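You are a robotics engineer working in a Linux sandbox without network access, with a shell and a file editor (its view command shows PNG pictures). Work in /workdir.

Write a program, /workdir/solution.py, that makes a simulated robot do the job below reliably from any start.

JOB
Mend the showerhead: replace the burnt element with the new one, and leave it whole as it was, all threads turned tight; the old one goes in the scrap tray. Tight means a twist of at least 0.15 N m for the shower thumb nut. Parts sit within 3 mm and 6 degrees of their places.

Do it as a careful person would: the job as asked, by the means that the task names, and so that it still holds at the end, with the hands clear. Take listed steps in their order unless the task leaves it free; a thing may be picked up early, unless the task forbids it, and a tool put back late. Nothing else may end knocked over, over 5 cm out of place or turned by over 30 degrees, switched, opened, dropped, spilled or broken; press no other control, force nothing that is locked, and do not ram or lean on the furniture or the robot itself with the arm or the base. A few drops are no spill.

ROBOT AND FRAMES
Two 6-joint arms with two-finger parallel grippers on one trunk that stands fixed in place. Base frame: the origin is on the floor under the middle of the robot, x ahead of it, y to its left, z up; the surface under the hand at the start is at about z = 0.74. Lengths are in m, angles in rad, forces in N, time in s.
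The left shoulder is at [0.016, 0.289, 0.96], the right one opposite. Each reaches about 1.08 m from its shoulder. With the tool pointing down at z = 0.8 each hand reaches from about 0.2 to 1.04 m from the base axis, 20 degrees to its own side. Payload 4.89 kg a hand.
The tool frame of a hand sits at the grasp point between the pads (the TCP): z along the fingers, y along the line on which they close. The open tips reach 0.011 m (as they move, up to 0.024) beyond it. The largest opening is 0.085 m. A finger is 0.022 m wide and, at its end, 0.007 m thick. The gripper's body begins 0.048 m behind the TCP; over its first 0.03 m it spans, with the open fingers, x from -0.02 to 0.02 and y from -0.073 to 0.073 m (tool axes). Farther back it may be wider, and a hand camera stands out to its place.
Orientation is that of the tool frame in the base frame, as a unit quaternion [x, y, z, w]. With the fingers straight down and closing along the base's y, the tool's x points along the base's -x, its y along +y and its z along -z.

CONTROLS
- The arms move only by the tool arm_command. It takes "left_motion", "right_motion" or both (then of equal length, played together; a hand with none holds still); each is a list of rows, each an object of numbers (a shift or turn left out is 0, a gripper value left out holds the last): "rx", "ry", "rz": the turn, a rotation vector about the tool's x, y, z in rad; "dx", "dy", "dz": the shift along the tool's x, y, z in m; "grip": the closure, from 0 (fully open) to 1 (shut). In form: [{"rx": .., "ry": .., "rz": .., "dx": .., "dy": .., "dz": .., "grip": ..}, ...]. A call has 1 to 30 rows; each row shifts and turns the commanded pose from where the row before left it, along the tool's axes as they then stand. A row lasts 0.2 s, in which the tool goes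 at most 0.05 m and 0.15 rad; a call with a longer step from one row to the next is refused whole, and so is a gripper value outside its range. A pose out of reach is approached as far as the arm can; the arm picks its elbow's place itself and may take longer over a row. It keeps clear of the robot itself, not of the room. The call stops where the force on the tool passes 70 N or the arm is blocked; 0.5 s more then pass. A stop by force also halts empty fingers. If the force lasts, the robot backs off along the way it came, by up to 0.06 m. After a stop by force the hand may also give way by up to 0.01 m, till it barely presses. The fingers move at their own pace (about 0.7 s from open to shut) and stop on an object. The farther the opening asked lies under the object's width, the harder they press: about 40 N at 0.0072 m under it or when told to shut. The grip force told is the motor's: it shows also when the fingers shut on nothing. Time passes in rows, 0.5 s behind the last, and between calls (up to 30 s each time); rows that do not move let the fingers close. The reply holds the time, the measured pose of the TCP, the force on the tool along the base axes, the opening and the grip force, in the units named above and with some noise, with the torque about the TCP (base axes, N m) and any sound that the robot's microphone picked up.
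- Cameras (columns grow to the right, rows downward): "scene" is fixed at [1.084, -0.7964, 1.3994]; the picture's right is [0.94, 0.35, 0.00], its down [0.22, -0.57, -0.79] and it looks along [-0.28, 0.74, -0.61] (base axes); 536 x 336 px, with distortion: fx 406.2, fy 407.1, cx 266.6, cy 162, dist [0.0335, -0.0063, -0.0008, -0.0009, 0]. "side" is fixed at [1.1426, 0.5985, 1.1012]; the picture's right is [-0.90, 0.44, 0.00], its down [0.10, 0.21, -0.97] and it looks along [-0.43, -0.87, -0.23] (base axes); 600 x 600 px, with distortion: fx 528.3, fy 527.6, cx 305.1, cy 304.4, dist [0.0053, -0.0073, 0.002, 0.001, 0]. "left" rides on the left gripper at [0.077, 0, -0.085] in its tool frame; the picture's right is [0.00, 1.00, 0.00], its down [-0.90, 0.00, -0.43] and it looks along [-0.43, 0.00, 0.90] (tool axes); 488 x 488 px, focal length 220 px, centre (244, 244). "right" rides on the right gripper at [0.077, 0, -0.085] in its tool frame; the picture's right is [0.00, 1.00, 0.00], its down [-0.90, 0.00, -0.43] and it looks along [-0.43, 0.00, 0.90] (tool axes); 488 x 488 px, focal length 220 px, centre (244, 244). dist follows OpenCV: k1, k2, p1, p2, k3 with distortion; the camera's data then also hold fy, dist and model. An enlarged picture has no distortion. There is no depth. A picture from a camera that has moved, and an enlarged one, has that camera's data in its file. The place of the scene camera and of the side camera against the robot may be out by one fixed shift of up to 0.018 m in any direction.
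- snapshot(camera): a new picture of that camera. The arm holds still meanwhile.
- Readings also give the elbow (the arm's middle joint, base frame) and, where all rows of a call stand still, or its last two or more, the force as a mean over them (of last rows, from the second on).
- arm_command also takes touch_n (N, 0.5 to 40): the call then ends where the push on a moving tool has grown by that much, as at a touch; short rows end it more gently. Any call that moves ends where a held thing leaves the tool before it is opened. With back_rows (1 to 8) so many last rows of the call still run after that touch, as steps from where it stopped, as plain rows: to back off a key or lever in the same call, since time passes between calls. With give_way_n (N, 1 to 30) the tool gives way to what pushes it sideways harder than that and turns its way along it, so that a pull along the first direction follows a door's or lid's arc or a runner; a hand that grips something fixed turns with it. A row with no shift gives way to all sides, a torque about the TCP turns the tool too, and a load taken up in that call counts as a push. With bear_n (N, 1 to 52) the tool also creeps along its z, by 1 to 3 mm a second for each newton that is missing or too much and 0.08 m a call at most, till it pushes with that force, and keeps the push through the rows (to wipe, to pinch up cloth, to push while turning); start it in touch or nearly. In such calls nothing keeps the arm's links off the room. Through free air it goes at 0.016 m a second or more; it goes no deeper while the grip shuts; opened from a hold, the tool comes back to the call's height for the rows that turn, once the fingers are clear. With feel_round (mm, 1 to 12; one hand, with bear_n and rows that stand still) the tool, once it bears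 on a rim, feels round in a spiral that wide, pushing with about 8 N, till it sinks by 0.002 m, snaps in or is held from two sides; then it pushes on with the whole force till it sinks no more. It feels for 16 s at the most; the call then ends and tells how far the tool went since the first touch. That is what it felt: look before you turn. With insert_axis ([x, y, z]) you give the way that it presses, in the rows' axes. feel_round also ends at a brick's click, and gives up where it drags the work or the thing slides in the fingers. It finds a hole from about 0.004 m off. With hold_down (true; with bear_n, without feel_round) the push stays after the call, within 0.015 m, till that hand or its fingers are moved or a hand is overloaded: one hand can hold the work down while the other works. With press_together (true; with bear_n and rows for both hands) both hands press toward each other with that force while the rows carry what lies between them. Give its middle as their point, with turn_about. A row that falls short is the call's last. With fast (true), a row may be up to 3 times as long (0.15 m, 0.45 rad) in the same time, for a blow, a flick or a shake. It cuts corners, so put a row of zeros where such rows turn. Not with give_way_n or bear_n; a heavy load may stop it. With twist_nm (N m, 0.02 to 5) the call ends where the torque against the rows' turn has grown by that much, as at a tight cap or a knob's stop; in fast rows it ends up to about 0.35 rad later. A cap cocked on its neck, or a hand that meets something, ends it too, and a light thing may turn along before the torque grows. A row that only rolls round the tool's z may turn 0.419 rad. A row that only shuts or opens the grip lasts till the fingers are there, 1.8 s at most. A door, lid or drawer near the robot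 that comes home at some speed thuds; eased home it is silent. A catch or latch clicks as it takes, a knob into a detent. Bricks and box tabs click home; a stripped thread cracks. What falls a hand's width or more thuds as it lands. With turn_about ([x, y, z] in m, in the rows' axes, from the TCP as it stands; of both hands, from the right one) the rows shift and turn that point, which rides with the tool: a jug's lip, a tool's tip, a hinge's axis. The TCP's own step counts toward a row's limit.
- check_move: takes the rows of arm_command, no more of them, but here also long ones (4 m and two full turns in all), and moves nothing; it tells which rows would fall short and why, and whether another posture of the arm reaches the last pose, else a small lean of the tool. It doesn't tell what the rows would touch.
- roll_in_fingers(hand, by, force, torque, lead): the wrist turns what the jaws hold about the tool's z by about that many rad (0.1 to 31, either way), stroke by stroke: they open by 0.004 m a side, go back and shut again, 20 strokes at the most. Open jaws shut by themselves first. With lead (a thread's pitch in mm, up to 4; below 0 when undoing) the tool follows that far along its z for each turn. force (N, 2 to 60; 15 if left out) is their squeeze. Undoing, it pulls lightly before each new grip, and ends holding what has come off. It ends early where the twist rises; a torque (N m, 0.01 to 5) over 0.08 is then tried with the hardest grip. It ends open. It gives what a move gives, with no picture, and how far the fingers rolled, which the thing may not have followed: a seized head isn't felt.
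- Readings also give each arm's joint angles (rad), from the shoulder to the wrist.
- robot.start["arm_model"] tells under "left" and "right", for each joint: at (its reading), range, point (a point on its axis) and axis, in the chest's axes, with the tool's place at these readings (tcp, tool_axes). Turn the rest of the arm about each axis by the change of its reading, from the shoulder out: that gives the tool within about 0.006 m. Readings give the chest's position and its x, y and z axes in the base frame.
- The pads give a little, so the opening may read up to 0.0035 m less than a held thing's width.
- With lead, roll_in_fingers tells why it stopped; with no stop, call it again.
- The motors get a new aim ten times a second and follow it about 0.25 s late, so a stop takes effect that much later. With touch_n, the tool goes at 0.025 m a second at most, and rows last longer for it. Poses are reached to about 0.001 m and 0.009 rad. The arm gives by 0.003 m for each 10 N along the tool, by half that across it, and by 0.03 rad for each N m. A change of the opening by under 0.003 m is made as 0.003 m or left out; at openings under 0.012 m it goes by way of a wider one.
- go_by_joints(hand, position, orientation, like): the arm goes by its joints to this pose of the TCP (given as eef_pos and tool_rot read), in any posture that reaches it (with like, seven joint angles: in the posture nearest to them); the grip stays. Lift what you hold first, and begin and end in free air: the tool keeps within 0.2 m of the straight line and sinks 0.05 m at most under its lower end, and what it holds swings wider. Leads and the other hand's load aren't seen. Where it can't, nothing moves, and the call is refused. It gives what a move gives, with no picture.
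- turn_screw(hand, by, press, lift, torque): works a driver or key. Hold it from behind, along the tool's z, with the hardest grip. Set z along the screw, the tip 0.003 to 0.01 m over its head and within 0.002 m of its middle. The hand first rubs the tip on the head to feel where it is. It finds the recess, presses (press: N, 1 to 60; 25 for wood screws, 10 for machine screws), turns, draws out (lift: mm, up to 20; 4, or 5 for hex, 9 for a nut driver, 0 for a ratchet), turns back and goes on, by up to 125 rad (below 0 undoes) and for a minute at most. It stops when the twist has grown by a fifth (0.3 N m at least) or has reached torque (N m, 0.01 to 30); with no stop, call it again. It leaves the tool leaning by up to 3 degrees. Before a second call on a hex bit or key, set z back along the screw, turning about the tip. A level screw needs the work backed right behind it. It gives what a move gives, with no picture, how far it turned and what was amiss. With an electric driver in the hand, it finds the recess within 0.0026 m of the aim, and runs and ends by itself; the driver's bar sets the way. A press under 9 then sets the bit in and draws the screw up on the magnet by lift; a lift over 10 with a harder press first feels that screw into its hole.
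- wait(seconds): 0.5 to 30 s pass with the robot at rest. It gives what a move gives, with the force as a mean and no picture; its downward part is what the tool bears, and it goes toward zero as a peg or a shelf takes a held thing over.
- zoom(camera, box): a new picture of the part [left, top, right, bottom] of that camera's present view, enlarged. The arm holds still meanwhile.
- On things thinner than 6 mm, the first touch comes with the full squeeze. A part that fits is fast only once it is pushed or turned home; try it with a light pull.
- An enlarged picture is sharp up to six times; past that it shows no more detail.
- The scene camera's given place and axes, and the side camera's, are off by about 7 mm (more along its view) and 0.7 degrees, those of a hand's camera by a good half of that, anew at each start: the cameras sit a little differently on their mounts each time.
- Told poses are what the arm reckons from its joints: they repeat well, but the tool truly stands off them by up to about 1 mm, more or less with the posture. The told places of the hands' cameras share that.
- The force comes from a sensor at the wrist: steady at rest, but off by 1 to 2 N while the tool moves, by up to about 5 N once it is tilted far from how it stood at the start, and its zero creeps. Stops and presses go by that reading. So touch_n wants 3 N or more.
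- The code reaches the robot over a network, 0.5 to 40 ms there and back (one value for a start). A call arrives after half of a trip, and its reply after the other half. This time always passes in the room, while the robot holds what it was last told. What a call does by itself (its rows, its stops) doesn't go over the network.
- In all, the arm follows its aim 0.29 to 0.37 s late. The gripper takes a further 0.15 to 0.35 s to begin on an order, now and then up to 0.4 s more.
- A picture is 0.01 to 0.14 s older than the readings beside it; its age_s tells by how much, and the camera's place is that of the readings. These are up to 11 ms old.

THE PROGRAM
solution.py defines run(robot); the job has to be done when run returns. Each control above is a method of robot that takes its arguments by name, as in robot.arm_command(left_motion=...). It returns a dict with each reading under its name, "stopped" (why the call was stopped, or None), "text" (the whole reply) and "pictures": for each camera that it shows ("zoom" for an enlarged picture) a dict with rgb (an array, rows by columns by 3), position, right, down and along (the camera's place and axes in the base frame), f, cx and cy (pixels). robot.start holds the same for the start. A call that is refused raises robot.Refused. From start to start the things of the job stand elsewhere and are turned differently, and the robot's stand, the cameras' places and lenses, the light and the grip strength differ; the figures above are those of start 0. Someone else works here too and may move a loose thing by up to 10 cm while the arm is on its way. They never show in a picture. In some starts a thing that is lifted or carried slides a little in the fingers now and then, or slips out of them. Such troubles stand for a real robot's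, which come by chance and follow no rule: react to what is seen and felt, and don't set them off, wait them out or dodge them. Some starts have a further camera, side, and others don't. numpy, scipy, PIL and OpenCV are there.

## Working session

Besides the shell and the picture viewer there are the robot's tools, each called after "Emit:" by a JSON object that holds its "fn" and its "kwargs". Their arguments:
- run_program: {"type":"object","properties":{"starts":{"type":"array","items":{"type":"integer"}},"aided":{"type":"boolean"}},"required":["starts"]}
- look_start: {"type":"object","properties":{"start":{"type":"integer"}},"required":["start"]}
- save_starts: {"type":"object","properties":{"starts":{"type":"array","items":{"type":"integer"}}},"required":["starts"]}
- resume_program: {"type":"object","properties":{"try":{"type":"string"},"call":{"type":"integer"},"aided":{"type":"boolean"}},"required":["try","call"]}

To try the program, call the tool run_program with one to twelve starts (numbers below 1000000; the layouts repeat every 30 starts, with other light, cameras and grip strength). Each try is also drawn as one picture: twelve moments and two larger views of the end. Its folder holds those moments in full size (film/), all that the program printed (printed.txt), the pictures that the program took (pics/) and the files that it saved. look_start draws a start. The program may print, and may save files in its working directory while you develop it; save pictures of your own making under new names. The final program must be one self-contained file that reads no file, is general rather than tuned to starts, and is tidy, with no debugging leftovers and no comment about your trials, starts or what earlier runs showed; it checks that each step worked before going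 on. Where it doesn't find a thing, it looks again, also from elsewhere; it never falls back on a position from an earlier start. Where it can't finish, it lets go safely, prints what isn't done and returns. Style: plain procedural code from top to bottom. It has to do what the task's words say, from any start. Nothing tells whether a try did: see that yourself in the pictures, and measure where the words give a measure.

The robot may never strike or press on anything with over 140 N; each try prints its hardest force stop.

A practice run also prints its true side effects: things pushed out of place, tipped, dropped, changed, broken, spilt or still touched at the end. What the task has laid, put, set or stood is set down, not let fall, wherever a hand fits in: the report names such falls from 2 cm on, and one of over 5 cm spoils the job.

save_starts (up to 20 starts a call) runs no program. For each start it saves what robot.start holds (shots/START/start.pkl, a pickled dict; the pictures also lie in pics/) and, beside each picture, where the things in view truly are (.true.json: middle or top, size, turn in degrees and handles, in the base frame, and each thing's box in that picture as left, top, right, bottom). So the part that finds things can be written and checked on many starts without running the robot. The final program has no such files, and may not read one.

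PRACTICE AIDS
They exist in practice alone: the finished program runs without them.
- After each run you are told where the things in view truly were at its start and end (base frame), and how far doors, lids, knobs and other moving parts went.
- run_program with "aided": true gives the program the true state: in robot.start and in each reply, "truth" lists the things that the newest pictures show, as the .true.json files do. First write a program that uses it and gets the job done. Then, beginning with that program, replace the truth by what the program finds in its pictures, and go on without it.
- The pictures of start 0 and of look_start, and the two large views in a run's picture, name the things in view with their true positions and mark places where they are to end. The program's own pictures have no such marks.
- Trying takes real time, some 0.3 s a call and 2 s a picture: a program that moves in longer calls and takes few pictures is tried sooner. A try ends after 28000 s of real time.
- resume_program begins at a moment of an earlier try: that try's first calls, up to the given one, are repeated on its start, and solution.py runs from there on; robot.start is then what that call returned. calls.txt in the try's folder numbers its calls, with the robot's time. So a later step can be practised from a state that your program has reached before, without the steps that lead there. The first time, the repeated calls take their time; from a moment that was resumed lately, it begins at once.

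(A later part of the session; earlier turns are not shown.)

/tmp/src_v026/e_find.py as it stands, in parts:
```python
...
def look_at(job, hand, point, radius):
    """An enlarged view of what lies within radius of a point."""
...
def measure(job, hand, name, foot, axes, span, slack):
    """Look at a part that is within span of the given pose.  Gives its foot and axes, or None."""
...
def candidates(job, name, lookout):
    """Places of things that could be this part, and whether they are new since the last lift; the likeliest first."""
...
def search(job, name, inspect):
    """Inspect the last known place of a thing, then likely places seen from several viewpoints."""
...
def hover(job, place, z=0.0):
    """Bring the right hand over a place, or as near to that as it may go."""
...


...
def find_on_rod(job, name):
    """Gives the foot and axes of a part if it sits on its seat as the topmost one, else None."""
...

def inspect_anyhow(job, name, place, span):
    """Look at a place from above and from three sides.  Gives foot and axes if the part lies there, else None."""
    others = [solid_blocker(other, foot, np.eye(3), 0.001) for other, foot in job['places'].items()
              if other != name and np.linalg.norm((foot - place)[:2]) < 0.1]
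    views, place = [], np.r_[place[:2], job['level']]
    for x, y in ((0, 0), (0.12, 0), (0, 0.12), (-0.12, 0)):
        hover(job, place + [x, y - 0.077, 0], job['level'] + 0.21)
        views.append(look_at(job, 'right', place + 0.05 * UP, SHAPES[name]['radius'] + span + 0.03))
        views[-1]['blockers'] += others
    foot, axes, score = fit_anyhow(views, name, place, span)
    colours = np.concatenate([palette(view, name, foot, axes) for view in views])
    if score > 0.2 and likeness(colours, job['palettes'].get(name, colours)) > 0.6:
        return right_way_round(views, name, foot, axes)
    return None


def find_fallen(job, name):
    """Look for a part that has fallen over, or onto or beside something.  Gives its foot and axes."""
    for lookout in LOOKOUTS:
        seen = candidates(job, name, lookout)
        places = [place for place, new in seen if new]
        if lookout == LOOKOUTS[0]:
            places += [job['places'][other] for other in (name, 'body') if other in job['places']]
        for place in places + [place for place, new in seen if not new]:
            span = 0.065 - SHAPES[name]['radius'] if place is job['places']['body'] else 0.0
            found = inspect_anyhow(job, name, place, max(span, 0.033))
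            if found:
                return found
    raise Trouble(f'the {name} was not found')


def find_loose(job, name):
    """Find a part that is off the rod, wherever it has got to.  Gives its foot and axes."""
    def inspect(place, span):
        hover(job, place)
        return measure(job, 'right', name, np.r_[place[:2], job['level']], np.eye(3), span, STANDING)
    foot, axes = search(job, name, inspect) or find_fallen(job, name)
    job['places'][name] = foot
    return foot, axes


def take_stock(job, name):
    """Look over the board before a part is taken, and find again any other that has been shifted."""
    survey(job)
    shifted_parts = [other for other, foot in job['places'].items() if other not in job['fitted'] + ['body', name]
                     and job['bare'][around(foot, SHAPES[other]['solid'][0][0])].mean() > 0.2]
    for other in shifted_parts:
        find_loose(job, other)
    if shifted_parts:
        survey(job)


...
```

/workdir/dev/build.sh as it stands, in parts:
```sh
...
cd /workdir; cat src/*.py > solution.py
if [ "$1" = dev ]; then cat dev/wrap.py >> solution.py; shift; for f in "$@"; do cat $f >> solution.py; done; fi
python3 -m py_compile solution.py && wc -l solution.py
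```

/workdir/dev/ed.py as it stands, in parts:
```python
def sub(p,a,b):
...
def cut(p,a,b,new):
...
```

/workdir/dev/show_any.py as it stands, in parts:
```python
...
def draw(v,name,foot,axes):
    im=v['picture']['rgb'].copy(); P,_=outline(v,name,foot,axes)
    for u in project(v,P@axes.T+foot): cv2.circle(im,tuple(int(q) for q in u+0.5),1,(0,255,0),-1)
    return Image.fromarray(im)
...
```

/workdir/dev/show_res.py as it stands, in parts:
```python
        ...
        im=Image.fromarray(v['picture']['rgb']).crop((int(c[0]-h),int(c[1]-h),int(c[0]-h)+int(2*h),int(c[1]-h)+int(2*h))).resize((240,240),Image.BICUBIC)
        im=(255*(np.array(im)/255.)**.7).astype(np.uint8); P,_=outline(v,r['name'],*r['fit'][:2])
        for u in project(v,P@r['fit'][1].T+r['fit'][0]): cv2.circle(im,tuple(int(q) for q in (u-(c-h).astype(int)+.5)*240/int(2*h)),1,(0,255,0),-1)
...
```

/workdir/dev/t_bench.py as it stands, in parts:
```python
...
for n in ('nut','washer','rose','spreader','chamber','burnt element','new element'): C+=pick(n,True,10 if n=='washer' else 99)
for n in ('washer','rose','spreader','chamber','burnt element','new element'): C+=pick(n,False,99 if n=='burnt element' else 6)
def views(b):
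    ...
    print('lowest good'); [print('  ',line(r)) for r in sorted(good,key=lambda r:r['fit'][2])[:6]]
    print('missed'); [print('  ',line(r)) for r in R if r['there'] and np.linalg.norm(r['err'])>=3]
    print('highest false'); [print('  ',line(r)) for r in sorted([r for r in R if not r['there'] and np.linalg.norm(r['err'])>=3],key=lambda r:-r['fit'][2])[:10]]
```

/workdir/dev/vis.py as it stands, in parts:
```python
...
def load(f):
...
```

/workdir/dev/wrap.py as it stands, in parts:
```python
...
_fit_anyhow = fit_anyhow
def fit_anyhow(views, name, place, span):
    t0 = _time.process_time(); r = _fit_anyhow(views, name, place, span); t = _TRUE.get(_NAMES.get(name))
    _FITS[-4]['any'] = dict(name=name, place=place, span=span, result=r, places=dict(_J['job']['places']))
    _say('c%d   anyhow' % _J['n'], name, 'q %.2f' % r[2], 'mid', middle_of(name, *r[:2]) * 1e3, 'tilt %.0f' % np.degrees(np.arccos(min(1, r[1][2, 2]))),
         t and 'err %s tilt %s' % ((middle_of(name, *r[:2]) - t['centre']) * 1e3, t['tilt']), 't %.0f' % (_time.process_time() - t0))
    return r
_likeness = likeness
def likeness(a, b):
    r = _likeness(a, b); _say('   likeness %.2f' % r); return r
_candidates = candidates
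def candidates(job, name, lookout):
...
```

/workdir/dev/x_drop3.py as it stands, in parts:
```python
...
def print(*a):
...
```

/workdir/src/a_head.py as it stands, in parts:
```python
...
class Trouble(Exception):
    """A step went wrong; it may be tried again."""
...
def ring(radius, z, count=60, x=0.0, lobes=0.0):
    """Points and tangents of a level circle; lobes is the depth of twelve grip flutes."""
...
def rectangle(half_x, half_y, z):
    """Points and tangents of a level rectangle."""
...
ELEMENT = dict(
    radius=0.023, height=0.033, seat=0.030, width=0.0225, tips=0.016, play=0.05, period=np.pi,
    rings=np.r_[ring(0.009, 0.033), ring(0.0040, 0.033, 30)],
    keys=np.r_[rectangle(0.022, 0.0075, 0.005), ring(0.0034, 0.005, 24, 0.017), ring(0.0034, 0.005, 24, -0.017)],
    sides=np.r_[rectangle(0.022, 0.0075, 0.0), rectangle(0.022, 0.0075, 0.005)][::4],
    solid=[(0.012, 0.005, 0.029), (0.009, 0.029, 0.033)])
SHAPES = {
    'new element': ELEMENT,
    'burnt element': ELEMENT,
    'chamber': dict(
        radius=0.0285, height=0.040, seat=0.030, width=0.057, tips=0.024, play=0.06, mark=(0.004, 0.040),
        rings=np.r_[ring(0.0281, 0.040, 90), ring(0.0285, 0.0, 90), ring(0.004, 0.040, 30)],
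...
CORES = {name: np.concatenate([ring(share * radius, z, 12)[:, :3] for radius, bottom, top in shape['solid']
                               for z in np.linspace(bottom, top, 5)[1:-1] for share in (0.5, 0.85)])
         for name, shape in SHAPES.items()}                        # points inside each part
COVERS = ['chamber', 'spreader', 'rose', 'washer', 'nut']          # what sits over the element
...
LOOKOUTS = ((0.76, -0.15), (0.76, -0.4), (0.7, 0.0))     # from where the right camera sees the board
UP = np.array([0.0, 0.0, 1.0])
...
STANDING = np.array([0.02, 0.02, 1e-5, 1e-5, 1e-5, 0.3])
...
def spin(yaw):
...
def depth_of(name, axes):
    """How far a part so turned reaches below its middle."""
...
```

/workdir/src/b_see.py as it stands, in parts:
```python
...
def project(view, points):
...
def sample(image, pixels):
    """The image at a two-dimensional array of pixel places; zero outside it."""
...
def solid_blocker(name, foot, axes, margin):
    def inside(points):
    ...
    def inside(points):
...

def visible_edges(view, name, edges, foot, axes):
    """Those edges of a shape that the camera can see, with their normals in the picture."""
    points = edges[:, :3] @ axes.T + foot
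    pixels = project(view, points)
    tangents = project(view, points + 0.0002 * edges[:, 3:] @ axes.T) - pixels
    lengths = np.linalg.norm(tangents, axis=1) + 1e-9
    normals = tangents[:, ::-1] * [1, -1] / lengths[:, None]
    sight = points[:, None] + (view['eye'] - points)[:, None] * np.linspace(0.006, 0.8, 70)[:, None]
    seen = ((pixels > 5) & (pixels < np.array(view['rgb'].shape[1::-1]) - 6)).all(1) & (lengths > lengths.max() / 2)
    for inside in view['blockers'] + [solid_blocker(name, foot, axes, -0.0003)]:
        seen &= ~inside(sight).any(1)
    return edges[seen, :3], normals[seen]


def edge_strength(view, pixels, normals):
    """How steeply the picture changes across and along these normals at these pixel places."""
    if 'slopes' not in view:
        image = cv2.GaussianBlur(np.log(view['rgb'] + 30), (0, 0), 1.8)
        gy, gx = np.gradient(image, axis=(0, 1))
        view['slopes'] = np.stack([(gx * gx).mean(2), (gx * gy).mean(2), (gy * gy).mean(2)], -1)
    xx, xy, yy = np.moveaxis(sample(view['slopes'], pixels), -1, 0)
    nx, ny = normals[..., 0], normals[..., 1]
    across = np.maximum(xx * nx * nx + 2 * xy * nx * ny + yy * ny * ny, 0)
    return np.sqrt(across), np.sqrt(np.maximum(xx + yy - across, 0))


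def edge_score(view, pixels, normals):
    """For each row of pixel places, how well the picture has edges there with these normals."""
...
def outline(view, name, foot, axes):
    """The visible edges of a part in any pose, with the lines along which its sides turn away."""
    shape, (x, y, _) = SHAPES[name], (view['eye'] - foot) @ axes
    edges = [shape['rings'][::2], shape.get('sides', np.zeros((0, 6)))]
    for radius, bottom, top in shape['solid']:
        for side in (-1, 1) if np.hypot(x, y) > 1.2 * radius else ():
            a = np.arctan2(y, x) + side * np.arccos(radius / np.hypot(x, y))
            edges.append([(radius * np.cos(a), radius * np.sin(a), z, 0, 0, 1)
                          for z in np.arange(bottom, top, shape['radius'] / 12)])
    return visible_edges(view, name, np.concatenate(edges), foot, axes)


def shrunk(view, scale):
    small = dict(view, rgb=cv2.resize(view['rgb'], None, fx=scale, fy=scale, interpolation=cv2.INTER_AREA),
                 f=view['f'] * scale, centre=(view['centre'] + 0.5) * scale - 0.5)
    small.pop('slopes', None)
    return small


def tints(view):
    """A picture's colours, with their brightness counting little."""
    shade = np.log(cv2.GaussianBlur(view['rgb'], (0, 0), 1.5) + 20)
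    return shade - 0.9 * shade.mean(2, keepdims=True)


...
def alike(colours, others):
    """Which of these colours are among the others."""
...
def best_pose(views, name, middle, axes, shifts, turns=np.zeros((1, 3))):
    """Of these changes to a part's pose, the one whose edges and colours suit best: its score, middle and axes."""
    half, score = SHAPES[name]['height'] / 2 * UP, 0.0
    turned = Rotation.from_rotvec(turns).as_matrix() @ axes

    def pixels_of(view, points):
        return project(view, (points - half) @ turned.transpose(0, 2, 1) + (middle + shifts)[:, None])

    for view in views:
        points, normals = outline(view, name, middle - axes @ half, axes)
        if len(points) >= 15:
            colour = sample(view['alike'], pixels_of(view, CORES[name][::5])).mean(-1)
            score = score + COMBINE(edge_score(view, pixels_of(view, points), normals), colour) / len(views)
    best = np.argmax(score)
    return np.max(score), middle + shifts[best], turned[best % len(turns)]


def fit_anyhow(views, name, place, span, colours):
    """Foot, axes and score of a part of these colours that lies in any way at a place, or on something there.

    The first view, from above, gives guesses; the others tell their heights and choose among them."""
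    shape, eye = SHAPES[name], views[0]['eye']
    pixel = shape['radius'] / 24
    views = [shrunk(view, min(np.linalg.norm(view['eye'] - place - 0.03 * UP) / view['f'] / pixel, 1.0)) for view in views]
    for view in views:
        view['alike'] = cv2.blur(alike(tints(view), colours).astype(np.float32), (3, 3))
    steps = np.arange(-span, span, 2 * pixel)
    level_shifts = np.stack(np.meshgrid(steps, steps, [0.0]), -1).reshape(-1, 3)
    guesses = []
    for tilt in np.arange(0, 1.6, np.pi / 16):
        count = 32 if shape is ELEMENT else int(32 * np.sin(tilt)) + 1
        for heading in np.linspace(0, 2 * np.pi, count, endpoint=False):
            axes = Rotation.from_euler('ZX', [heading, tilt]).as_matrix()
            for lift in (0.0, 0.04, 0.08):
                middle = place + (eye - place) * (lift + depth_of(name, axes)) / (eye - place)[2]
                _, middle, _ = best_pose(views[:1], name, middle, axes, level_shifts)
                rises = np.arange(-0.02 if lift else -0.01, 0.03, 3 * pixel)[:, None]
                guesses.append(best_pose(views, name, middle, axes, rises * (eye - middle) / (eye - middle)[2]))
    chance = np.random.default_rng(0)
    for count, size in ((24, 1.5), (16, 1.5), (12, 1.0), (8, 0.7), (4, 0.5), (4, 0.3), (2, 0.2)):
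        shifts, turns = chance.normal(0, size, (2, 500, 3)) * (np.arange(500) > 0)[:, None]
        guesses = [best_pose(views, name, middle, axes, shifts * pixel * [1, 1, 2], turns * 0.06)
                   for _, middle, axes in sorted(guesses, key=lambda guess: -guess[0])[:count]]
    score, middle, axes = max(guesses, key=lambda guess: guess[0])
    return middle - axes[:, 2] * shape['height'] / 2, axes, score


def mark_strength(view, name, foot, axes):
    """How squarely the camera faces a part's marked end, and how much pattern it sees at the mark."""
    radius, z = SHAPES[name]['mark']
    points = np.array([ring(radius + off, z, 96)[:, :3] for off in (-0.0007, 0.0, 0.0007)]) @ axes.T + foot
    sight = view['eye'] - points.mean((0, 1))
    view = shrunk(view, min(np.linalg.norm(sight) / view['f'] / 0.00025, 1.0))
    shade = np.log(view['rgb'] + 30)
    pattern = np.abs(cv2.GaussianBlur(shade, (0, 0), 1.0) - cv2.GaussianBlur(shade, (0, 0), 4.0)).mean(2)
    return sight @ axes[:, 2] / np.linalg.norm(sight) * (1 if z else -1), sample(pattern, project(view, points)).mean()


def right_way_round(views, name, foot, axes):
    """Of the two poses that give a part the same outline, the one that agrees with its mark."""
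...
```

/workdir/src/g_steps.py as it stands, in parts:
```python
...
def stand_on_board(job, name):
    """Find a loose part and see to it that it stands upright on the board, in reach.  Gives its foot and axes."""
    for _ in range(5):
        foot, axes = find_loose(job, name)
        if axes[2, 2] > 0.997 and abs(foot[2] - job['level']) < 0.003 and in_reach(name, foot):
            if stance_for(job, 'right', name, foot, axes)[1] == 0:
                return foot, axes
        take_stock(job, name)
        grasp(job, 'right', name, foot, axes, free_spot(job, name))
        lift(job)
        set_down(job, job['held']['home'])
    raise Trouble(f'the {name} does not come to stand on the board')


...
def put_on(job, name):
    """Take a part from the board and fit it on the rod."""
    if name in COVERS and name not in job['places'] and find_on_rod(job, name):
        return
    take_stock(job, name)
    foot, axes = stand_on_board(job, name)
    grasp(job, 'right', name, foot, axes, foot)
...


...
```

View /workdir/m.png

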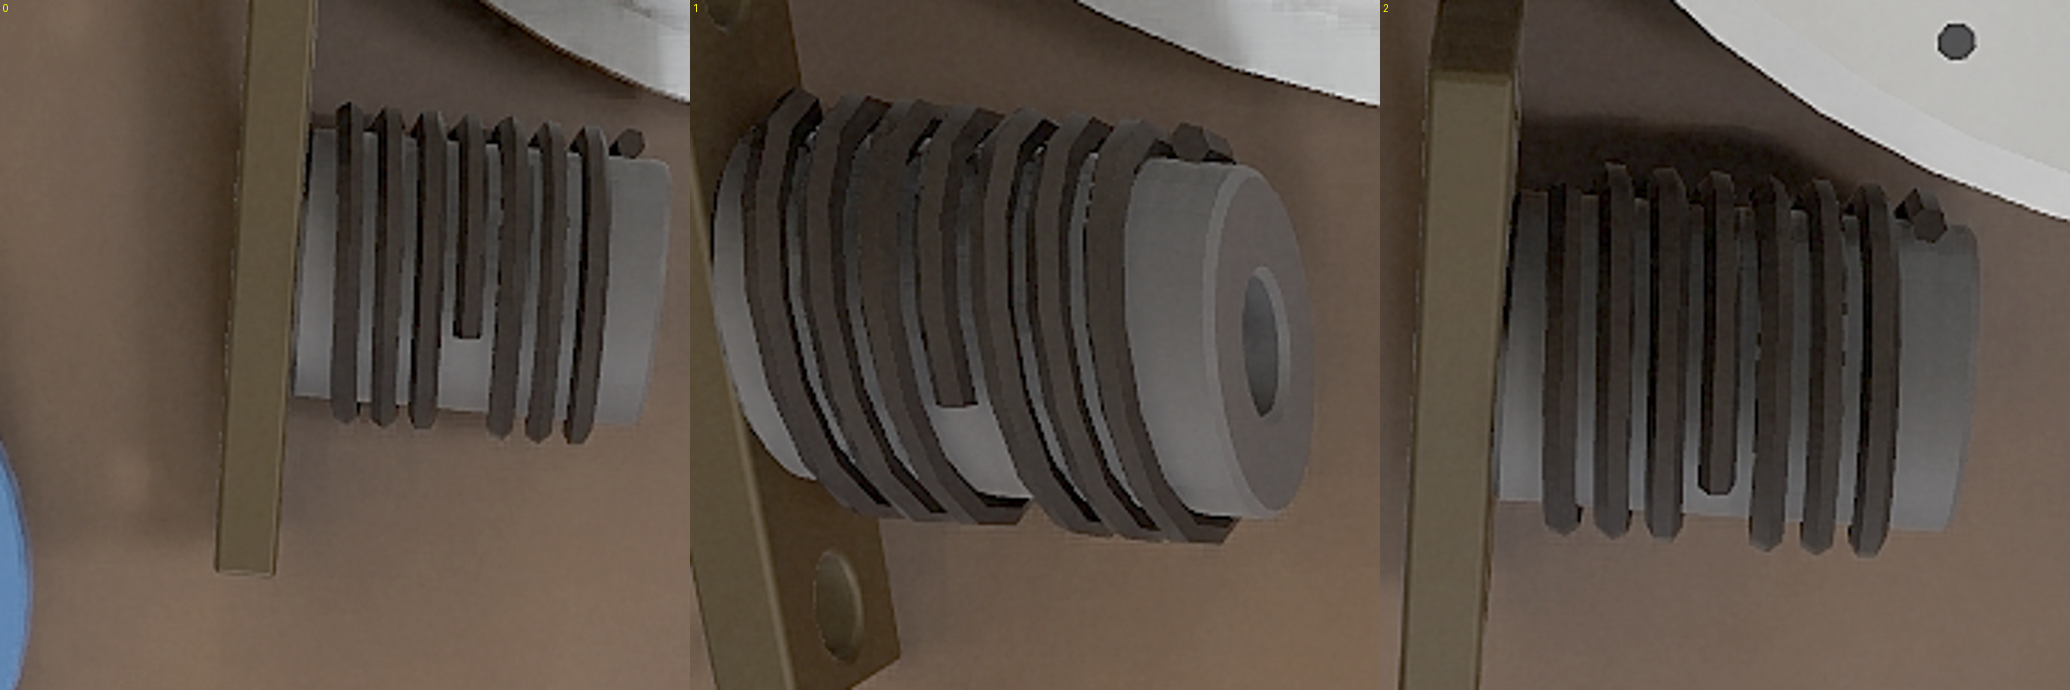

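```bash
cd /workdir; export PYTHONPATH=$PYTHONPATH:/workdir:/workdir/dev; python3 - <<'E'
from ed import *
sub('src/a_head.py',"""    sides=np.r_[rectangle(0.022, 0.0075, 0.0), rectangle(0.022, 0.0075, 0.005)][::4],
""","""    sides=np.concatenate([rectangle(0.022, 0.0075, z)[::2] for z in (0.0, 0.005)]
                         + [ring(0.012, z, 24) for z in (0.0075, 0.018, 0.028)]),
""")
cut('src/b_see.py','def fit_anyhow(','def mark_strength','''def fit_anyhow(views, name, place, span, colours):
    """Foot, axes and score of a part of these colours that lies in any way at a place, or on something there.

    The first view, from above, gives guesses; the others tell their heights and choose among them."""
    shape, eye = SHAPES[name], views[0]['eye']
    pixel = shape['radius'] / 24
    coarse, fine = ([shrunk(view, place + 0.03 * UP, size) for view in views] for size in (pixel, pixel / 2))
    for view in coarse + fine:
        view['alike'] = cv2.blur(alike(tints(view), colours).astype(np.float32), (3, 3))
    steps = np.arange(-span, span, 2 * pixel)
    level_shifts = np.stack(np.meshgrid(steps, steps, [0.0]), -1).reshape(-1, 3)
    guesses = []
    for tilt, twist in [(tilt, 0.0) for tilt in np.arange(0, 1.6, np.pi / 16)] + shape.get('falls', []):
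        count = 32 if shape is ELEMENT else int(32 * np.sin(tilt)) + 1
        for heading in np.linspace(0, 2 * np.pi, count, endpoint=False):
            axes = spin(heading) @ Rotation.from_euler('x', tilt).as_matrix() @ spin(twist)
            for lift in (0.0, 0.04, 0.08):
                middle = place + (eye - place) * (lift + depth_of(name, axes)) / (eye - place)[2]
                _, middle, _ = best_pose(coarse[:1], name, middle, axes, level_shifts)
                rises = np.arange(-0.02 if lift else -0.01, 0.03, 3 * pixel)[:, None]
                guesses.append(best_pose(coarse, name, middle, axes, rises * (eye - middle) / (eye - middle)[2]))
    chance = np.random.default_rng(0)
    for count, size in ((24, 1.5), (16, 1.5), (12, 1.0), (8, 0.9), (6, 0.7), (4, 0.5), (4, 0.3), (2, 0.2)):
        shifts, turns = chance.normal(0, size, (2, 500, 3)) * (np.arange(500) > 0)[:, None]
        guesses = [best_pose(fine if size < 1 else coarse, name, middle, axes, shifts * pixel * [1, 1, 2], turns * 0.06)
                   for _, middle, axes in sorted(guesses, key=lambda guess: -guess[0])[:count]]
    score, middle, axes = max(guesses, key=lambda guess: guess[0])
    return middle - axes[:, 2] * shape['height'] / 2, axes, score


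''')
cut('src/b_see.py','def shrunk(','def tints','''def shrunk(view, point, pixel):
    """The view with pixels of at least that size at a point."""
    scale = min(np.linalg.norm(view['eye'] - point) / view['f'] / pixel, 1.0)
    small = dict(view, rgb=cv2.resize(view['rgb'], None, fx=scale, fy=scale, interpolation=cv2.INTER_AREA),
                 f=view['f'] * scale, centre=(view['centre'] + 0.5) * scale - 0.5)
    small.pop('slopes', None)
    return small


''')
sub('src/b_see.py',"    view = shrunk(view, min(np.linalg.norm(sight) / view['f'] / 0.00025, 1.0))\n","    view = shrunk(view, foot, 0.00025)\n")
sub('src/a_head.py',"play=0.05, period=np.pi,\n","play=0.05, period=np.pi,\n    falls=[(1.92, np.pi / 2), (2.3, 0.0), (np.pi, 0.0)],\n")
E
cat > dev/t_bench.py.new <<'E'
E
rm dev/t_bench.py.new; sed -i "s/for n in ('washer','rose','spreader','chamber','burnt element','new element'): C+=pick(n,False,99 if n=='burnt element' else 6)/for n in ('washer','rose','spreader','chamber','burnt element','new element'): C+=pick(n,False,8 if n=='burnt element' else 6)\nC=[b for b in C if b['id'] not in ('026_123:853','026_123:905','026_123:933','026_125:897','026_125:937','026_125:1075','026_125:1115')]/" dev/t_bench.py
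export OMP_NUM_THREADS=1 OPENBLAS_NUM_THREADS=1; time python3 dev/t_bench.py b "e*(.2+.8*c)" element nut
```

```text
good 18 of there 26 mean t 28.130867915625004
lowest good
   026_123:736   burnt + q0.19 L0.61/1.00 tilt 130/129 err 3 t40
   026_125:683   burnt + q0.22 L1.00/1.00 tilt 100/90 err 1 t37
   02161:78      nut + q0.24 L0.98/1.00 tilt 5/180 err 3 t10
   02177:95      nut + q0.25 L0.97/0.99 tilt 14/180 err 3 t10
   026_125:758   burnt + q0.32 L1.00/1.00 tilt 91/90 err 1 t35
   026_125:833   burnt + q0.32 L1.00/0.99 tilt 92/90 err 1 t37
missed
   02163:95      nut + q0.20 L0.70/0.90 tilt 103/90 err 6 t10
   02165:93      nut + q0.35 L0.93/0.92 tilt 89/90 err 3 t10
   026_127:551   nut + q0.40 L0.88/1.00 tilt 87/90 err 4 t19
   02162:245     burnt + q0.26 L0.99/0.85 tilt 93/90 err 5 t18
   026_122:258   burnt + q0.45 L0.83/0.87 tilt 102/74 err 41 t41
   026_123:611   burnt + q0.29 L0.98/0.97 tilt 86/90 err 4 t38
   026_123:684   burnt + q0.17 L0.46/0.80 tilt 81/129 err 52 t37
   026_123:764   burnt + q0.16 L0.45/0.80 tilt 81/129 err 51 t36
   026_125:612   burnt + q0.24 L0.97/0.99 tilt 91/90 err 5 t35
highest false
   022_2:359     new e - q0.66 L1.00/0.72 tilt 100/42 err 121 t42
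   022_2:611     new e - q0.27 L0.95/0.80 tilt 92/43 err 227 t27
   022_2:506     new e - q0.25 L0.99/0.79 tilt 90/42 err 225 t26
   026_123:776   burnt - q0.20 L0.54/0.96 tilt 173/129 err 275 t49
   026_123:748   burnt - q0.19 L0.55/0.96 tilt 172/129 err 276 t36
   022_2:283     new e - q0.17 L1.00/0.76 tilt 94/42 err 47 t30
   022_2:598     new e - q0.14 L0.92/1.00 tilt 97/43 err 8 t30
   026_125:1047  burnt - q0.14 L0.58/0.94 tilt 84/90 err 64 t53
   026_125:921   burnt - q0.13 L0.64/0.90 tilt 78/90 err 68 t50
   026_125:949   burnt - q0.13 L0.66/0.93 tilt 91/90 err 63 t46
real	9m34.603s
user	17m41.279s
sys	1m6.290s
```

```bash
cd /workdir; export PYTHONPATH=$PYTHONPATH:/workdir:/workdir/dev; sed -i 's/    if BB\[a\]\[.there.\]: m=.*/    if BB[a]["there"] and np.linalg.norm(r["err"])<15: m=np.array(BB[a]["t"]["centre"])/' dev/show_res.py; python3 dev/show_res.py b 02162:245 026_122:258 026_123:611 026_125:612 026_125:683 022_2:359 022_2:611 022_2:598 02169:257 026_125:833
```

```text
(no output)
```

View /workdir/m.png

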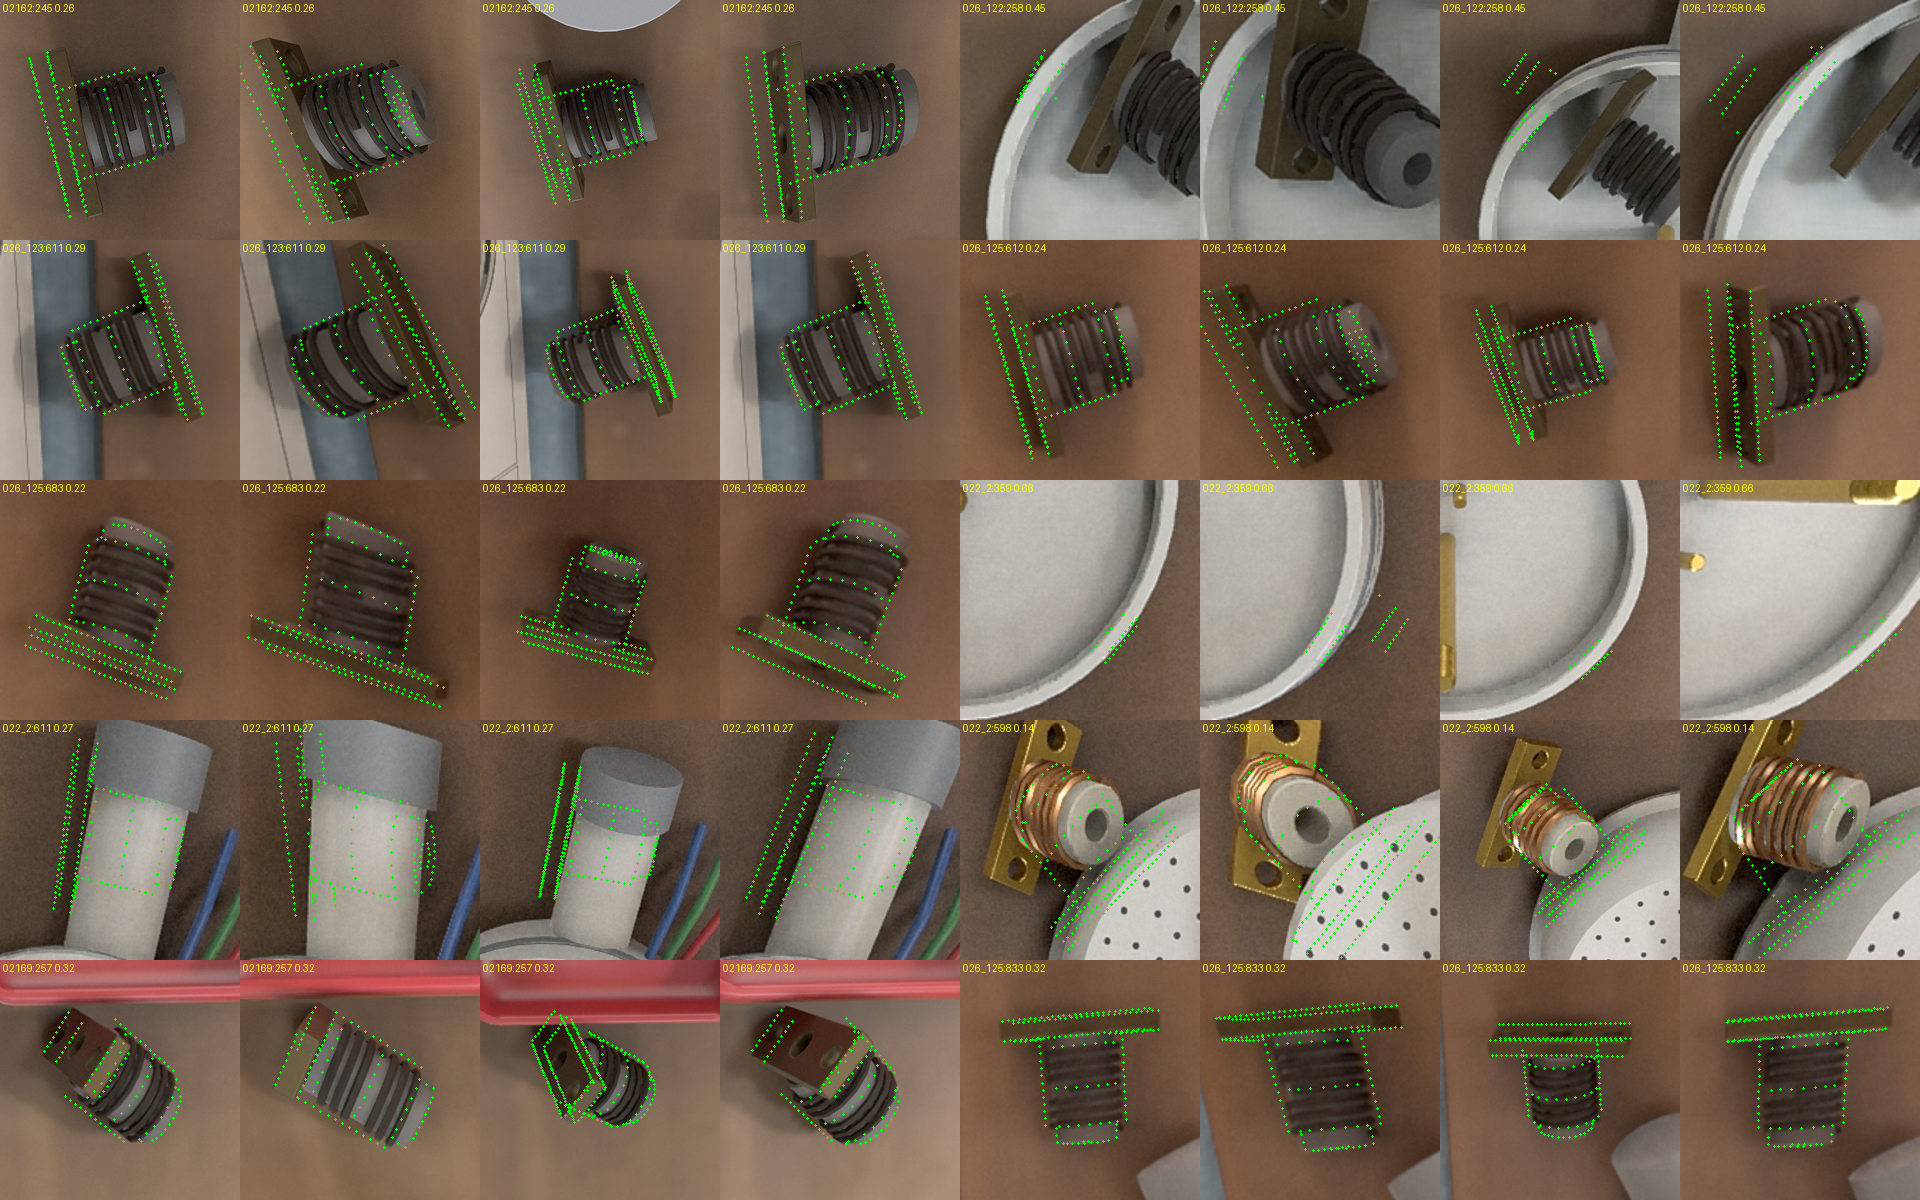

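```bash
cd /workdir; export PYTHONPATH=$PYTHONPATH:/workdir:/workdir/dev; python3 - <<'E'
from ed import *
cut('src/b_see.py','def visible_edges(','def edge_strength','''def in_sight(view, points, blockers):
    """Which of the points the camera sees past these blockers."""
    sight = points[:, None] + (view['eye'] - points)[:, None] * np.linspace(0.006, 0.8, 70)[:, None]
    return ~np.any([inside(sight) for inside in blockers], (0, 2))


def facing_edges(view, name, edges, foot, axes):
    """Those edges of a shape that face the camera, their normals in the picture, and which of them nothing hides."""
    points = edges[:, :3] @ axes.T + foot
    pixels = project(view, points)
    tangents = project(view, points + 0.0002 * edges[:, 3:] @ axes.T) - pixels
    lengths = np.linalg.norm(tangents, axis=1) + 1e-9
    normals = tangents[:, ::-1] * [1, -1] / lengths[:, None]
    facing = (lengths > lengths.max() / 2) & in_sight(view, points, [solid_blocker(name, foot, axes, -0.0003)])
    framed = ((pixels > 5) & (pixels < np.array(view['rgb'].shape[1::-1]) - 6)).all(1)
    return edges[facing, :3], normals[facing], framed[facing] & in_sight(view, points[facing], view['blockers'])


def visible_edges(view, name, edges, foot, axes):
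    points, normals, seen = facing_edges(view, name, edges, foot, axes)
    return points[seen], normals[seen]


''')
sub('src/b_see.py','''"""The visible edges of a part in any pose, with''','''"""The facing edges of a part in any pose, with''')
sub('src/b_see.py',"    return visible_edges(view, name, np.concatenate(edges), foot, axes)","    return facing_edges(view, name, np.concatenate(edges), foot, axes)")
sub('src/b_see.py',"""        points, normals = outline(view, name, middle - axes @ half, axes)
        if len(points) >= 15:
            colour = sample(view['alike'], pixels_of(view, CORES[name][::5])).mean(-1)
            score = score + COMBINE(edge_score(view, pixels_of(view, points), normals), colour) / len(views)
""","""        points, normals, seen = outline(view, name, middle - axes @ half, axes)
        if seen.sum() >= 15:
            edges = edge_score(view, pixels_of(view, points[seen]), normals[seen]) * seen.mean()
            colour = sample(view['alike'], pixels_of(view, CORES[name][::5])).mean(-1)
            score = score + edges * (0.2 + 0.8 * colour) / len(views)
""")
sub('src/b_see.py',"""    for count, size in ((24, 1.5), (16, 1.5), (12, 1.0), (8, 0.9), (6, 0.7), (4, 0.5), (4, 0.3), (2, 0.2)):
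        shifts, turns = chance.normal(0, size, (2, 500, 3)) * (np.arange(500) > 0)[:, None]
        guesses = [best_pose(fine if size < 1 else coarse, name, middle, axes, shifts * pixel * [1, 1, 2], turns * 0.06)
""","""    for count, size in ((24, 1.5), (16, 1.5), (12, 1.0), (8, 0.9), (6, 0.7), (4, 0.5), (4, 0.3), (2, 0.2)):
        shifts, turns = chance.normal(0, size, (2, 500, 3)) * (np.arange(500) >= 29)[:, None]
        slides = np.r_[np.arange(-7, 7.1, 0.5), np.zeros(471)][:, None]      # like edges follow one another along the axis
        guesses = [best_pose(fine if size < 1 else coarse, name, middle, axes,
                             (shifts * [1, 1, 2] + slides * axes[:, 2]) * pixel, turns * 0.06)
""")
sub('dev/show_any.py',"P,_=outline(v,name,foot,axes)","P,_,s=outline(v,name,foot,axes); P=P[s]")
sub('dev/show_res.py',"P,_=outline(v,r['name'],*r['fit'][:2])","P,_,s=outline(v,r['name'],*r['fit'][:2]); P=P[s]")
sub('dev/t_bench.py',"[:6]]","[:10]]")
sub('dev/t_bench.py',"[:10]]\n    print('missed')","[:10]]\n    print('missed')")
E
export OMP_NUM_THREADS=1 OPENBLAS_NUM_THREADS=1; time python3 dev/t_bench.py c ""
```

```text
Still running in the background as job /tmp/bash_jobs.1000/80faf9702fca (pid 9402).
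```

```bash
cat /tmp/bash_jobs.1000/80faf9702fca/stdout /tmp/bash_jobs.1000/80faf9702fca/stderr; cd /workdir; export PYTHONPATH=$PYTHONPATH:/workdir:/workdir/dev; python3 - <<'E'
import pickle, numpy as np, collections
R=pickle.load(open('/tmp/res_c.pkl','rb')); D=collections.defaultdict(list)
for r in R: D[r['name'],bool(np.linalg.norm(r['err'])<6)].append('%.2f%s'%(r['fit'][2],'' if min(r['like'])>.6 else '!'))
for k in sorted(D): print(k,*sorted(D[k]))
E
```

```text
good 55 of there 57 mean t 16.864669221130438
lowest good
   026_123:736   burnt + q0.19 L0.61/1.00 tilt 130/129 err 3 t39
   02161:78      nut + q0.23 L0.97/0.99 tilt 16/180 err 3 t10
   026_125:683   burnt + q0.23 L1.00/0.99 tilt 83/90 err 3 t34
   02177:95      nut + q0.24 L0.97/0.99 tilt 13/180 err 3 t11
   026_125:612   burnt + q0.29 L1.00/0.99 tilt 92/90 err 1 t36
   026_125:833   burnt + q0.32 L1.00/0.99 tilt 91/90 err 1 t37
   026_125:758   burnt + q0.32 L1.00/1.00 tilt 91/90 err 1 t39
   02169:257     burnt + q0.32 L0.95/0.90 tilt 111/110 err 2 t19
   02162:245     burnt + q0.32 L1.00/0.84 tilt 92/90 err 1 t19
   026_125:845   burnt + q0.32 L1.00/0.98 tilt 90/90 err 0 t36
missed
   02163:95      nut + q0.20 L0.70/0.90 tilt 103/90 err 6 t10
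   02165:93      nut + q0.35 L0.93/0.92 tilt 89/90 err 3 t11
   026_123:611   burnt + q0.29 L0.98/0.97 tilt 86/90 err 4 t39
   026_123:684   burnt + q0.17 L0.46/0.80 tilt 81/129 err 52 t37
   026_123:764   burnt + q0.17 L0.45/0.79 tilt 81/129 err 52 t35
highest false
   022_2:611     new e - q0.27 L0.95/0.80 tilt 92/43 err 227 t28
   022_2:506     new e - q0.25 L0.99/0.79 tilt 90/42 err 225 t27
   022_2:359     new e - q0.24 L1.00/0.74 tilt 110/42 err 101 t42
   026_129:336   sprea - q0.23 L0.34/0.92 tilt 84/51 err 131 t9
   026_131:534   rose - q0.22 L1.00/1.00 tilt 34/14 err 13 t7
   026_129:380   sprea - q0.22 L0.36/0.92 tilt 93/51 err 132 t8
   026_125:949   burnt - q0.21 L0.60/0.96 tilt 88/90 err 75 t48
   026_129:258   sprea - q0.21 L0.38/0.92 tilt 86/51 err 131 t9
   026_123:748   burnt - q0.19 L0.54/0.96 tilt 173/129 err 276 t36
   026_131:406   rose - q0.19 L1.00/1.00 tilt 70/14 err 24 t6

real	13m17.257s
user	24m32.649s
sys	1m23.284s
('burnt element', False) 0.05! 0.05! 0.09! 0.13 0.14! 0.16! 0.17! 0.17! 0.19! 0.21!
('burnt element', True) 0.19 0.23 0.29 0.29 0.32 0.32 0.32 0.32 0.32 0.33 0.36 0.38 0.38
('chamber', False) 0.04! 0.07! 0.08! 0.15 0.16! 0.17!
('chamber', True) 0.52 0.52 0.54 0.59 0.70 0.74! 0.75 0.75 0.75! 0.75!
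('new element', False) 0.14 0.17 0.24 0.25 0.27
('new element', True) 0.37 0.45
('nut', True) 0.20 0.23 0.24 0.33 0.34 0.35 0.35 0.37 0.37 0.40
('rose', False) 0.18 0.19 0.22
('rose', True) 0.38 0.52 0.53 0.53 0.53
('spreader', False) 0.08! 0.21! 0.22! 0.23!
('spreader', True) 0.53 0.54 0.55 0.56 0.56 0.64 0.64 0.80
('washer', False) 0.03! 0.04! 0.06! 0.06! 0.07! 0.09!
('washer', True) 0.51 0.51 0.55 0.57 0.61 0.62 0.62 0.62 0.63 0.65
```

```bash
cd /workdir; export PYTHONPATH=$PYTHONPATH:/workdir:/workdir/dev; python3 - <<'E'
from ed import *
cut('src/e_find.py','def inspect_anyhow(','def take_stock','''def inspect_anyhow(job, name, place, span):
    """Look at a place from above and from three sides.  Gives how well the part suits there, and its foot and axes."""
    others = [solid_blocker(other, foot, np.eye(3), 0.001) for other, foot in job['places'].items()
              if other != name and np.linalg.norm((foot - place)[:2]) < 0.1]
    views, place = [], np.r_[place[:2], job['level']]
    for x, y in ((0, 0), (0.12, 0), (0, 0.12), (-0.12, 0)):
        hover(job, place + [x, y - 0.077, 0], job['level'] + 0.21)
        views.append(look_at(job, 'right', place + 0.05 * UP, SHAPES[name]['radius'] + span + 0.03))
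        views[-1]['blockers'] += others
    foot, axes, score = fit_anyhow(views, name, place, span, job['palettes'][name])
    return score, right_way_round(views, name, foot, axes)


def find_fallen(job, name):
    """Look for a part that has fallen over, or onto or beside something.  Gives its foot and axes, or None."""
    best, found, visited = 0.2, None, []
    for lookout in LOOKOUTS:
        seen = candidates(job, name, lookout)
        places = [(place, 0.033) for place, new in seen if new]
        if name in job['places']:
            places.append((job['places'][name], 0.033))
        places.append((job['places']['body'], max(0.065 - SHAPES[name]['radius'], 0.033)))
        for place, span in places + [(place, 0.033) for place, new in seen if not new]:
            if all(np.linalg.norm((place - other)[:2]) + span > covered + 0.012 for other, covered in visited):
                visited.append((place, span))
                best, found = max((best, found), inspect_anyhow(job, name, place, span), key=lambda fit: fit[0])
            if best > 0.3:
                return found
    return found


def find_loose(job, name):
    """Find a part that is off the rod, wherever it has got to.  Gives its foot and axes."""
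    def inspect(place, span):
        hover(job, place)
        return measure(job, 'right', name, np.r_[place[:2], job['level']], np.eye(3), span, STANDING)

    found = search(job, name, inspect) or name in job['palettes'] and find_fallen(job, name)
    if not found:
        raise Trouble(f'the {name} was not found')
    job['places'][name] = found[0]
    return found


''')
sub('src/g_steps.py',"""    if name in COVERS and name not in job['places'] and find_on_rod(job, name):
        return
""","""    from_rod = np.linalg.norm((job['places'].get(name, job['places']['body']) - job['places']['body'])[:2])
    if name in COVERS and from_rod < 0.06 and find_on_rod(job, name):     # it has dropped onto its seat
        return
""")
sub('src/g_steps.py',"""    for _ in range(5):
        try:
            step""","""    for _ in range(8):
        try:
            step""")
cut('dev/wrap.py','_likeness = ','_candidates = ','')
sub('dev/wrap.py',"def fit_anyhow(views, name, place, span):\n    t0 = _time.process_time(); r = _fit_anyhow(views, name, place, span)","def fit_anyhow(views, name, place, span, colours):\n    t0 = _time.process_time(); r = _fit_anyhow(views, name, place, span, colours)")
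E
grep -n "##\|anyhow" runs/026_start123/log.txt | cut -c1-150 | sed -n 1,60p;  grep -n "##\|anyhow" runs/026_start122/log.txt | cut -c1-150 | sed -n 1,60p
```

```text
28:  35.8 ## done: measure the showerhead
29:  35.8 ## done: find the scrap tray
43:  52.6 ## done: find the new element
93: 151.2 ## done: take off the nut
109: 172.9 ## forced drop washer
111: 174.8 ##  the washer lost
127: 195.2 ## done: take off the washer
150: 223.5 ## done: take off the rose
173: 253.1 ## done: take off the spreader
196: 283.5 ## done: take off the chamber
220: 314.5 ## done: take off the burnt element
252: 360.4 ## done: fit the new element
265: 380.5 ## forced drop chamber
267: 383.4 ##  the chamber lost
300: 423.4 ##  the fingers met something on their way to the chamber
313: 442.3 ## forced drop chamber
315: 445.5 ##  the chamber lost
349: 487.5 ## done: fit the chamber
376: 524.1 ## done: fit the spreader
389: 542.0 ##  the rose lost
426: 584.8 ## done: fit the rose
451: 617.5 ## done: fit the washer
480: 666.5 ## done: fit the nut
528: 791.4 ## done: tighten the nut
538: 803.2 ## done: check that it is whole
553: 832.2 ##  the burnt element lost
621: 920.0 c620   anyhow burnt element q 0.31 mid [627.2 -41.  757.2] tilt 82 err [ 2.2  2.  -1.8] tilt 90 t 14
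633: 950.4 ##  the burnt element lost
689:1020.7 c693   anyhow burnt element q 0.28 mid [630.6 -10.9 743.2] tilt 95 err [ 17.6  47.1 -15.8] tilt 129 t 14
699:1044.2 c705   anyhow burnt element q 0.30 mid [ 866.4 -232.2  811. ] tilt 99 err [ 253.4 -174.2   52. ] tilt 129 t 11
709:1065.9 c717   anyhow burnt element q 0.41 mid [682.3 276.8 738.8] tilt 90 err [ 69.3 334.8 -20.2] tilt 129 t 13
719:1089.7 c729   anyhow burnt element q 0.24 mid [ 863.7 -108.7  777.2] tilt 97 err [250.7 -50.7  18.2] tilt 129 t 17
733:1123.0 c745   anyhow burnt element q 0.32 mid [ 630.1 -104.2  745.7] tilt 98 err [ 17.1 -46.2 -13.3] tilt 129 t 15
743:1147.0 c757   anyhow burnt element q 0.27 mid [ 856.5 -110.2  753.9] tilt 93 err [243.5 -52.2  -5.1] tilt 129 t 13
757:1175.5 c773   anyhow burnt element q 0.29 mid [630.4  -6.3 742.8] tilt 95 err [ 17.4  51.7 -16.2] tilt 129 t 13
767:1198.0 c785   anyhow burnt element q 0.28 mid [ 855.9 -109.6  755.4] tilt 88 err [242.9 -51.6  -3.6] tilt 129 t 16
777:1223.6 c797   anyhow burnt element q 0.41 mid [686.6 277.  742.5] tilt 89 err [ 73.6 335.  -16.5] tilt 129 t 13
779:1223.6 ##  the burnt element was not found
838:1316.9 c862   anyhow burnt element q 0.30 mid [632.8 -97.5 780.4] tilt 94 err [ 19.8 -39.5  21.4] tilt 129 t 12
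848:1340.6 c874   anyhow burnt element q 0.26 mid [ 860.  -231.5  815.2] tilt 102 err [ 247.  -173.5   56.2] tilt 129 t 11
858:1362.1 c886   anyhow burnt element q 0.41 mid [683.  276.8 738.4] tilt 91 err [ 70.  334.8 -20.6] tilt 129 t 13
868:1384.9 c898   anyhow burnt element q 0.25 mid [ 886.7 -106.3  759.7] tilt 90 err [273.7 -48.3   0.7] tilt 129 t 19
882:1419.1 c914   anyhow burnt element q 0.32 mid [ 629.7 -104.6  743.7] tilt 98 err [ 16.7 -46.6 -15.3] tilt 129 t 12
892:1440.9 c926   anyhow burnt element q 0.26 mid [ 856.  -109.8  755.6] tilt 83 err [243.  -51.8  -3.4] tilt 129 t 13
906:1469.7 c942   anyhow burnt element q 0.30 mid [630.5  -6.3 741.8] tilt 95 err [ 17.5  51.7 -17.2] tilt 129 t 13
916:1492.5 c954   anyhow burnt element q 0.24 mid [ 886.9 -106.2  759.5] tilt 89 err [273.9 -48.2   0.5] tilt 129 t 19
926:1520.7 c966   anyhow burnt element q 0.41 mid [684.7 276.9 742.3] tilt 89 err [ 71.7 334.9 -16.7] tilt 129 t 15
928:1520.7 ##  the burnt element was not found
28:  34.9 ## done: measure the showerhead
29:  34.9 ## done: find the scrap tray
43:  52.5 ## done: find the new element
83: 132.6 ## forced drop nut
85: 139.3 ##  the nut lost
100: 157.7 ## done: take off the nut
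123: 184.9 ## done: take off the washer
146: 214.1 ## done: take off the rose
162: 235.5 ## forced drop spreader
164: 236.8 ##  the spreader lost
180: 256.8 ## done: take off the spreader
203: 285.8 ## done: take off the chamber
218: 305.1 ## forced drop burnt element
220: 306.6 ##  the burnt element lost
270: 373.5 c267   anyhow burnt element q 0.36 mid [ 751.8 -108.4  795.2] tilt 69 err [-0.2  0.6  0.2] tilt 74 t 16
283: 406.7 ##  the fingers met something on their way to the burnt element
338: 482.6 c338   anyhow burnt element q 0.36 mid [ 752.7 -106.9  795.4] tilt 70 err [-0.3  0.1  0.4] tilt 74 t 13
364: 532.9 ## done: take off the burnt element
395: 575.3 ## done: fit the new element
436: 631.7 ## done: fit the chamber
463: 665.8 ## done: fit the spreader
492: 701.8 ## done: fit the rose
517: 731.6 ## done: fit the washer
548: 781.7 ## done: fit the nut
598: 904.8 ## done: tighten the nut
608: 916.5 ## done: check that it is whole
637: 969.8 ## done: scrap the burnt element
```

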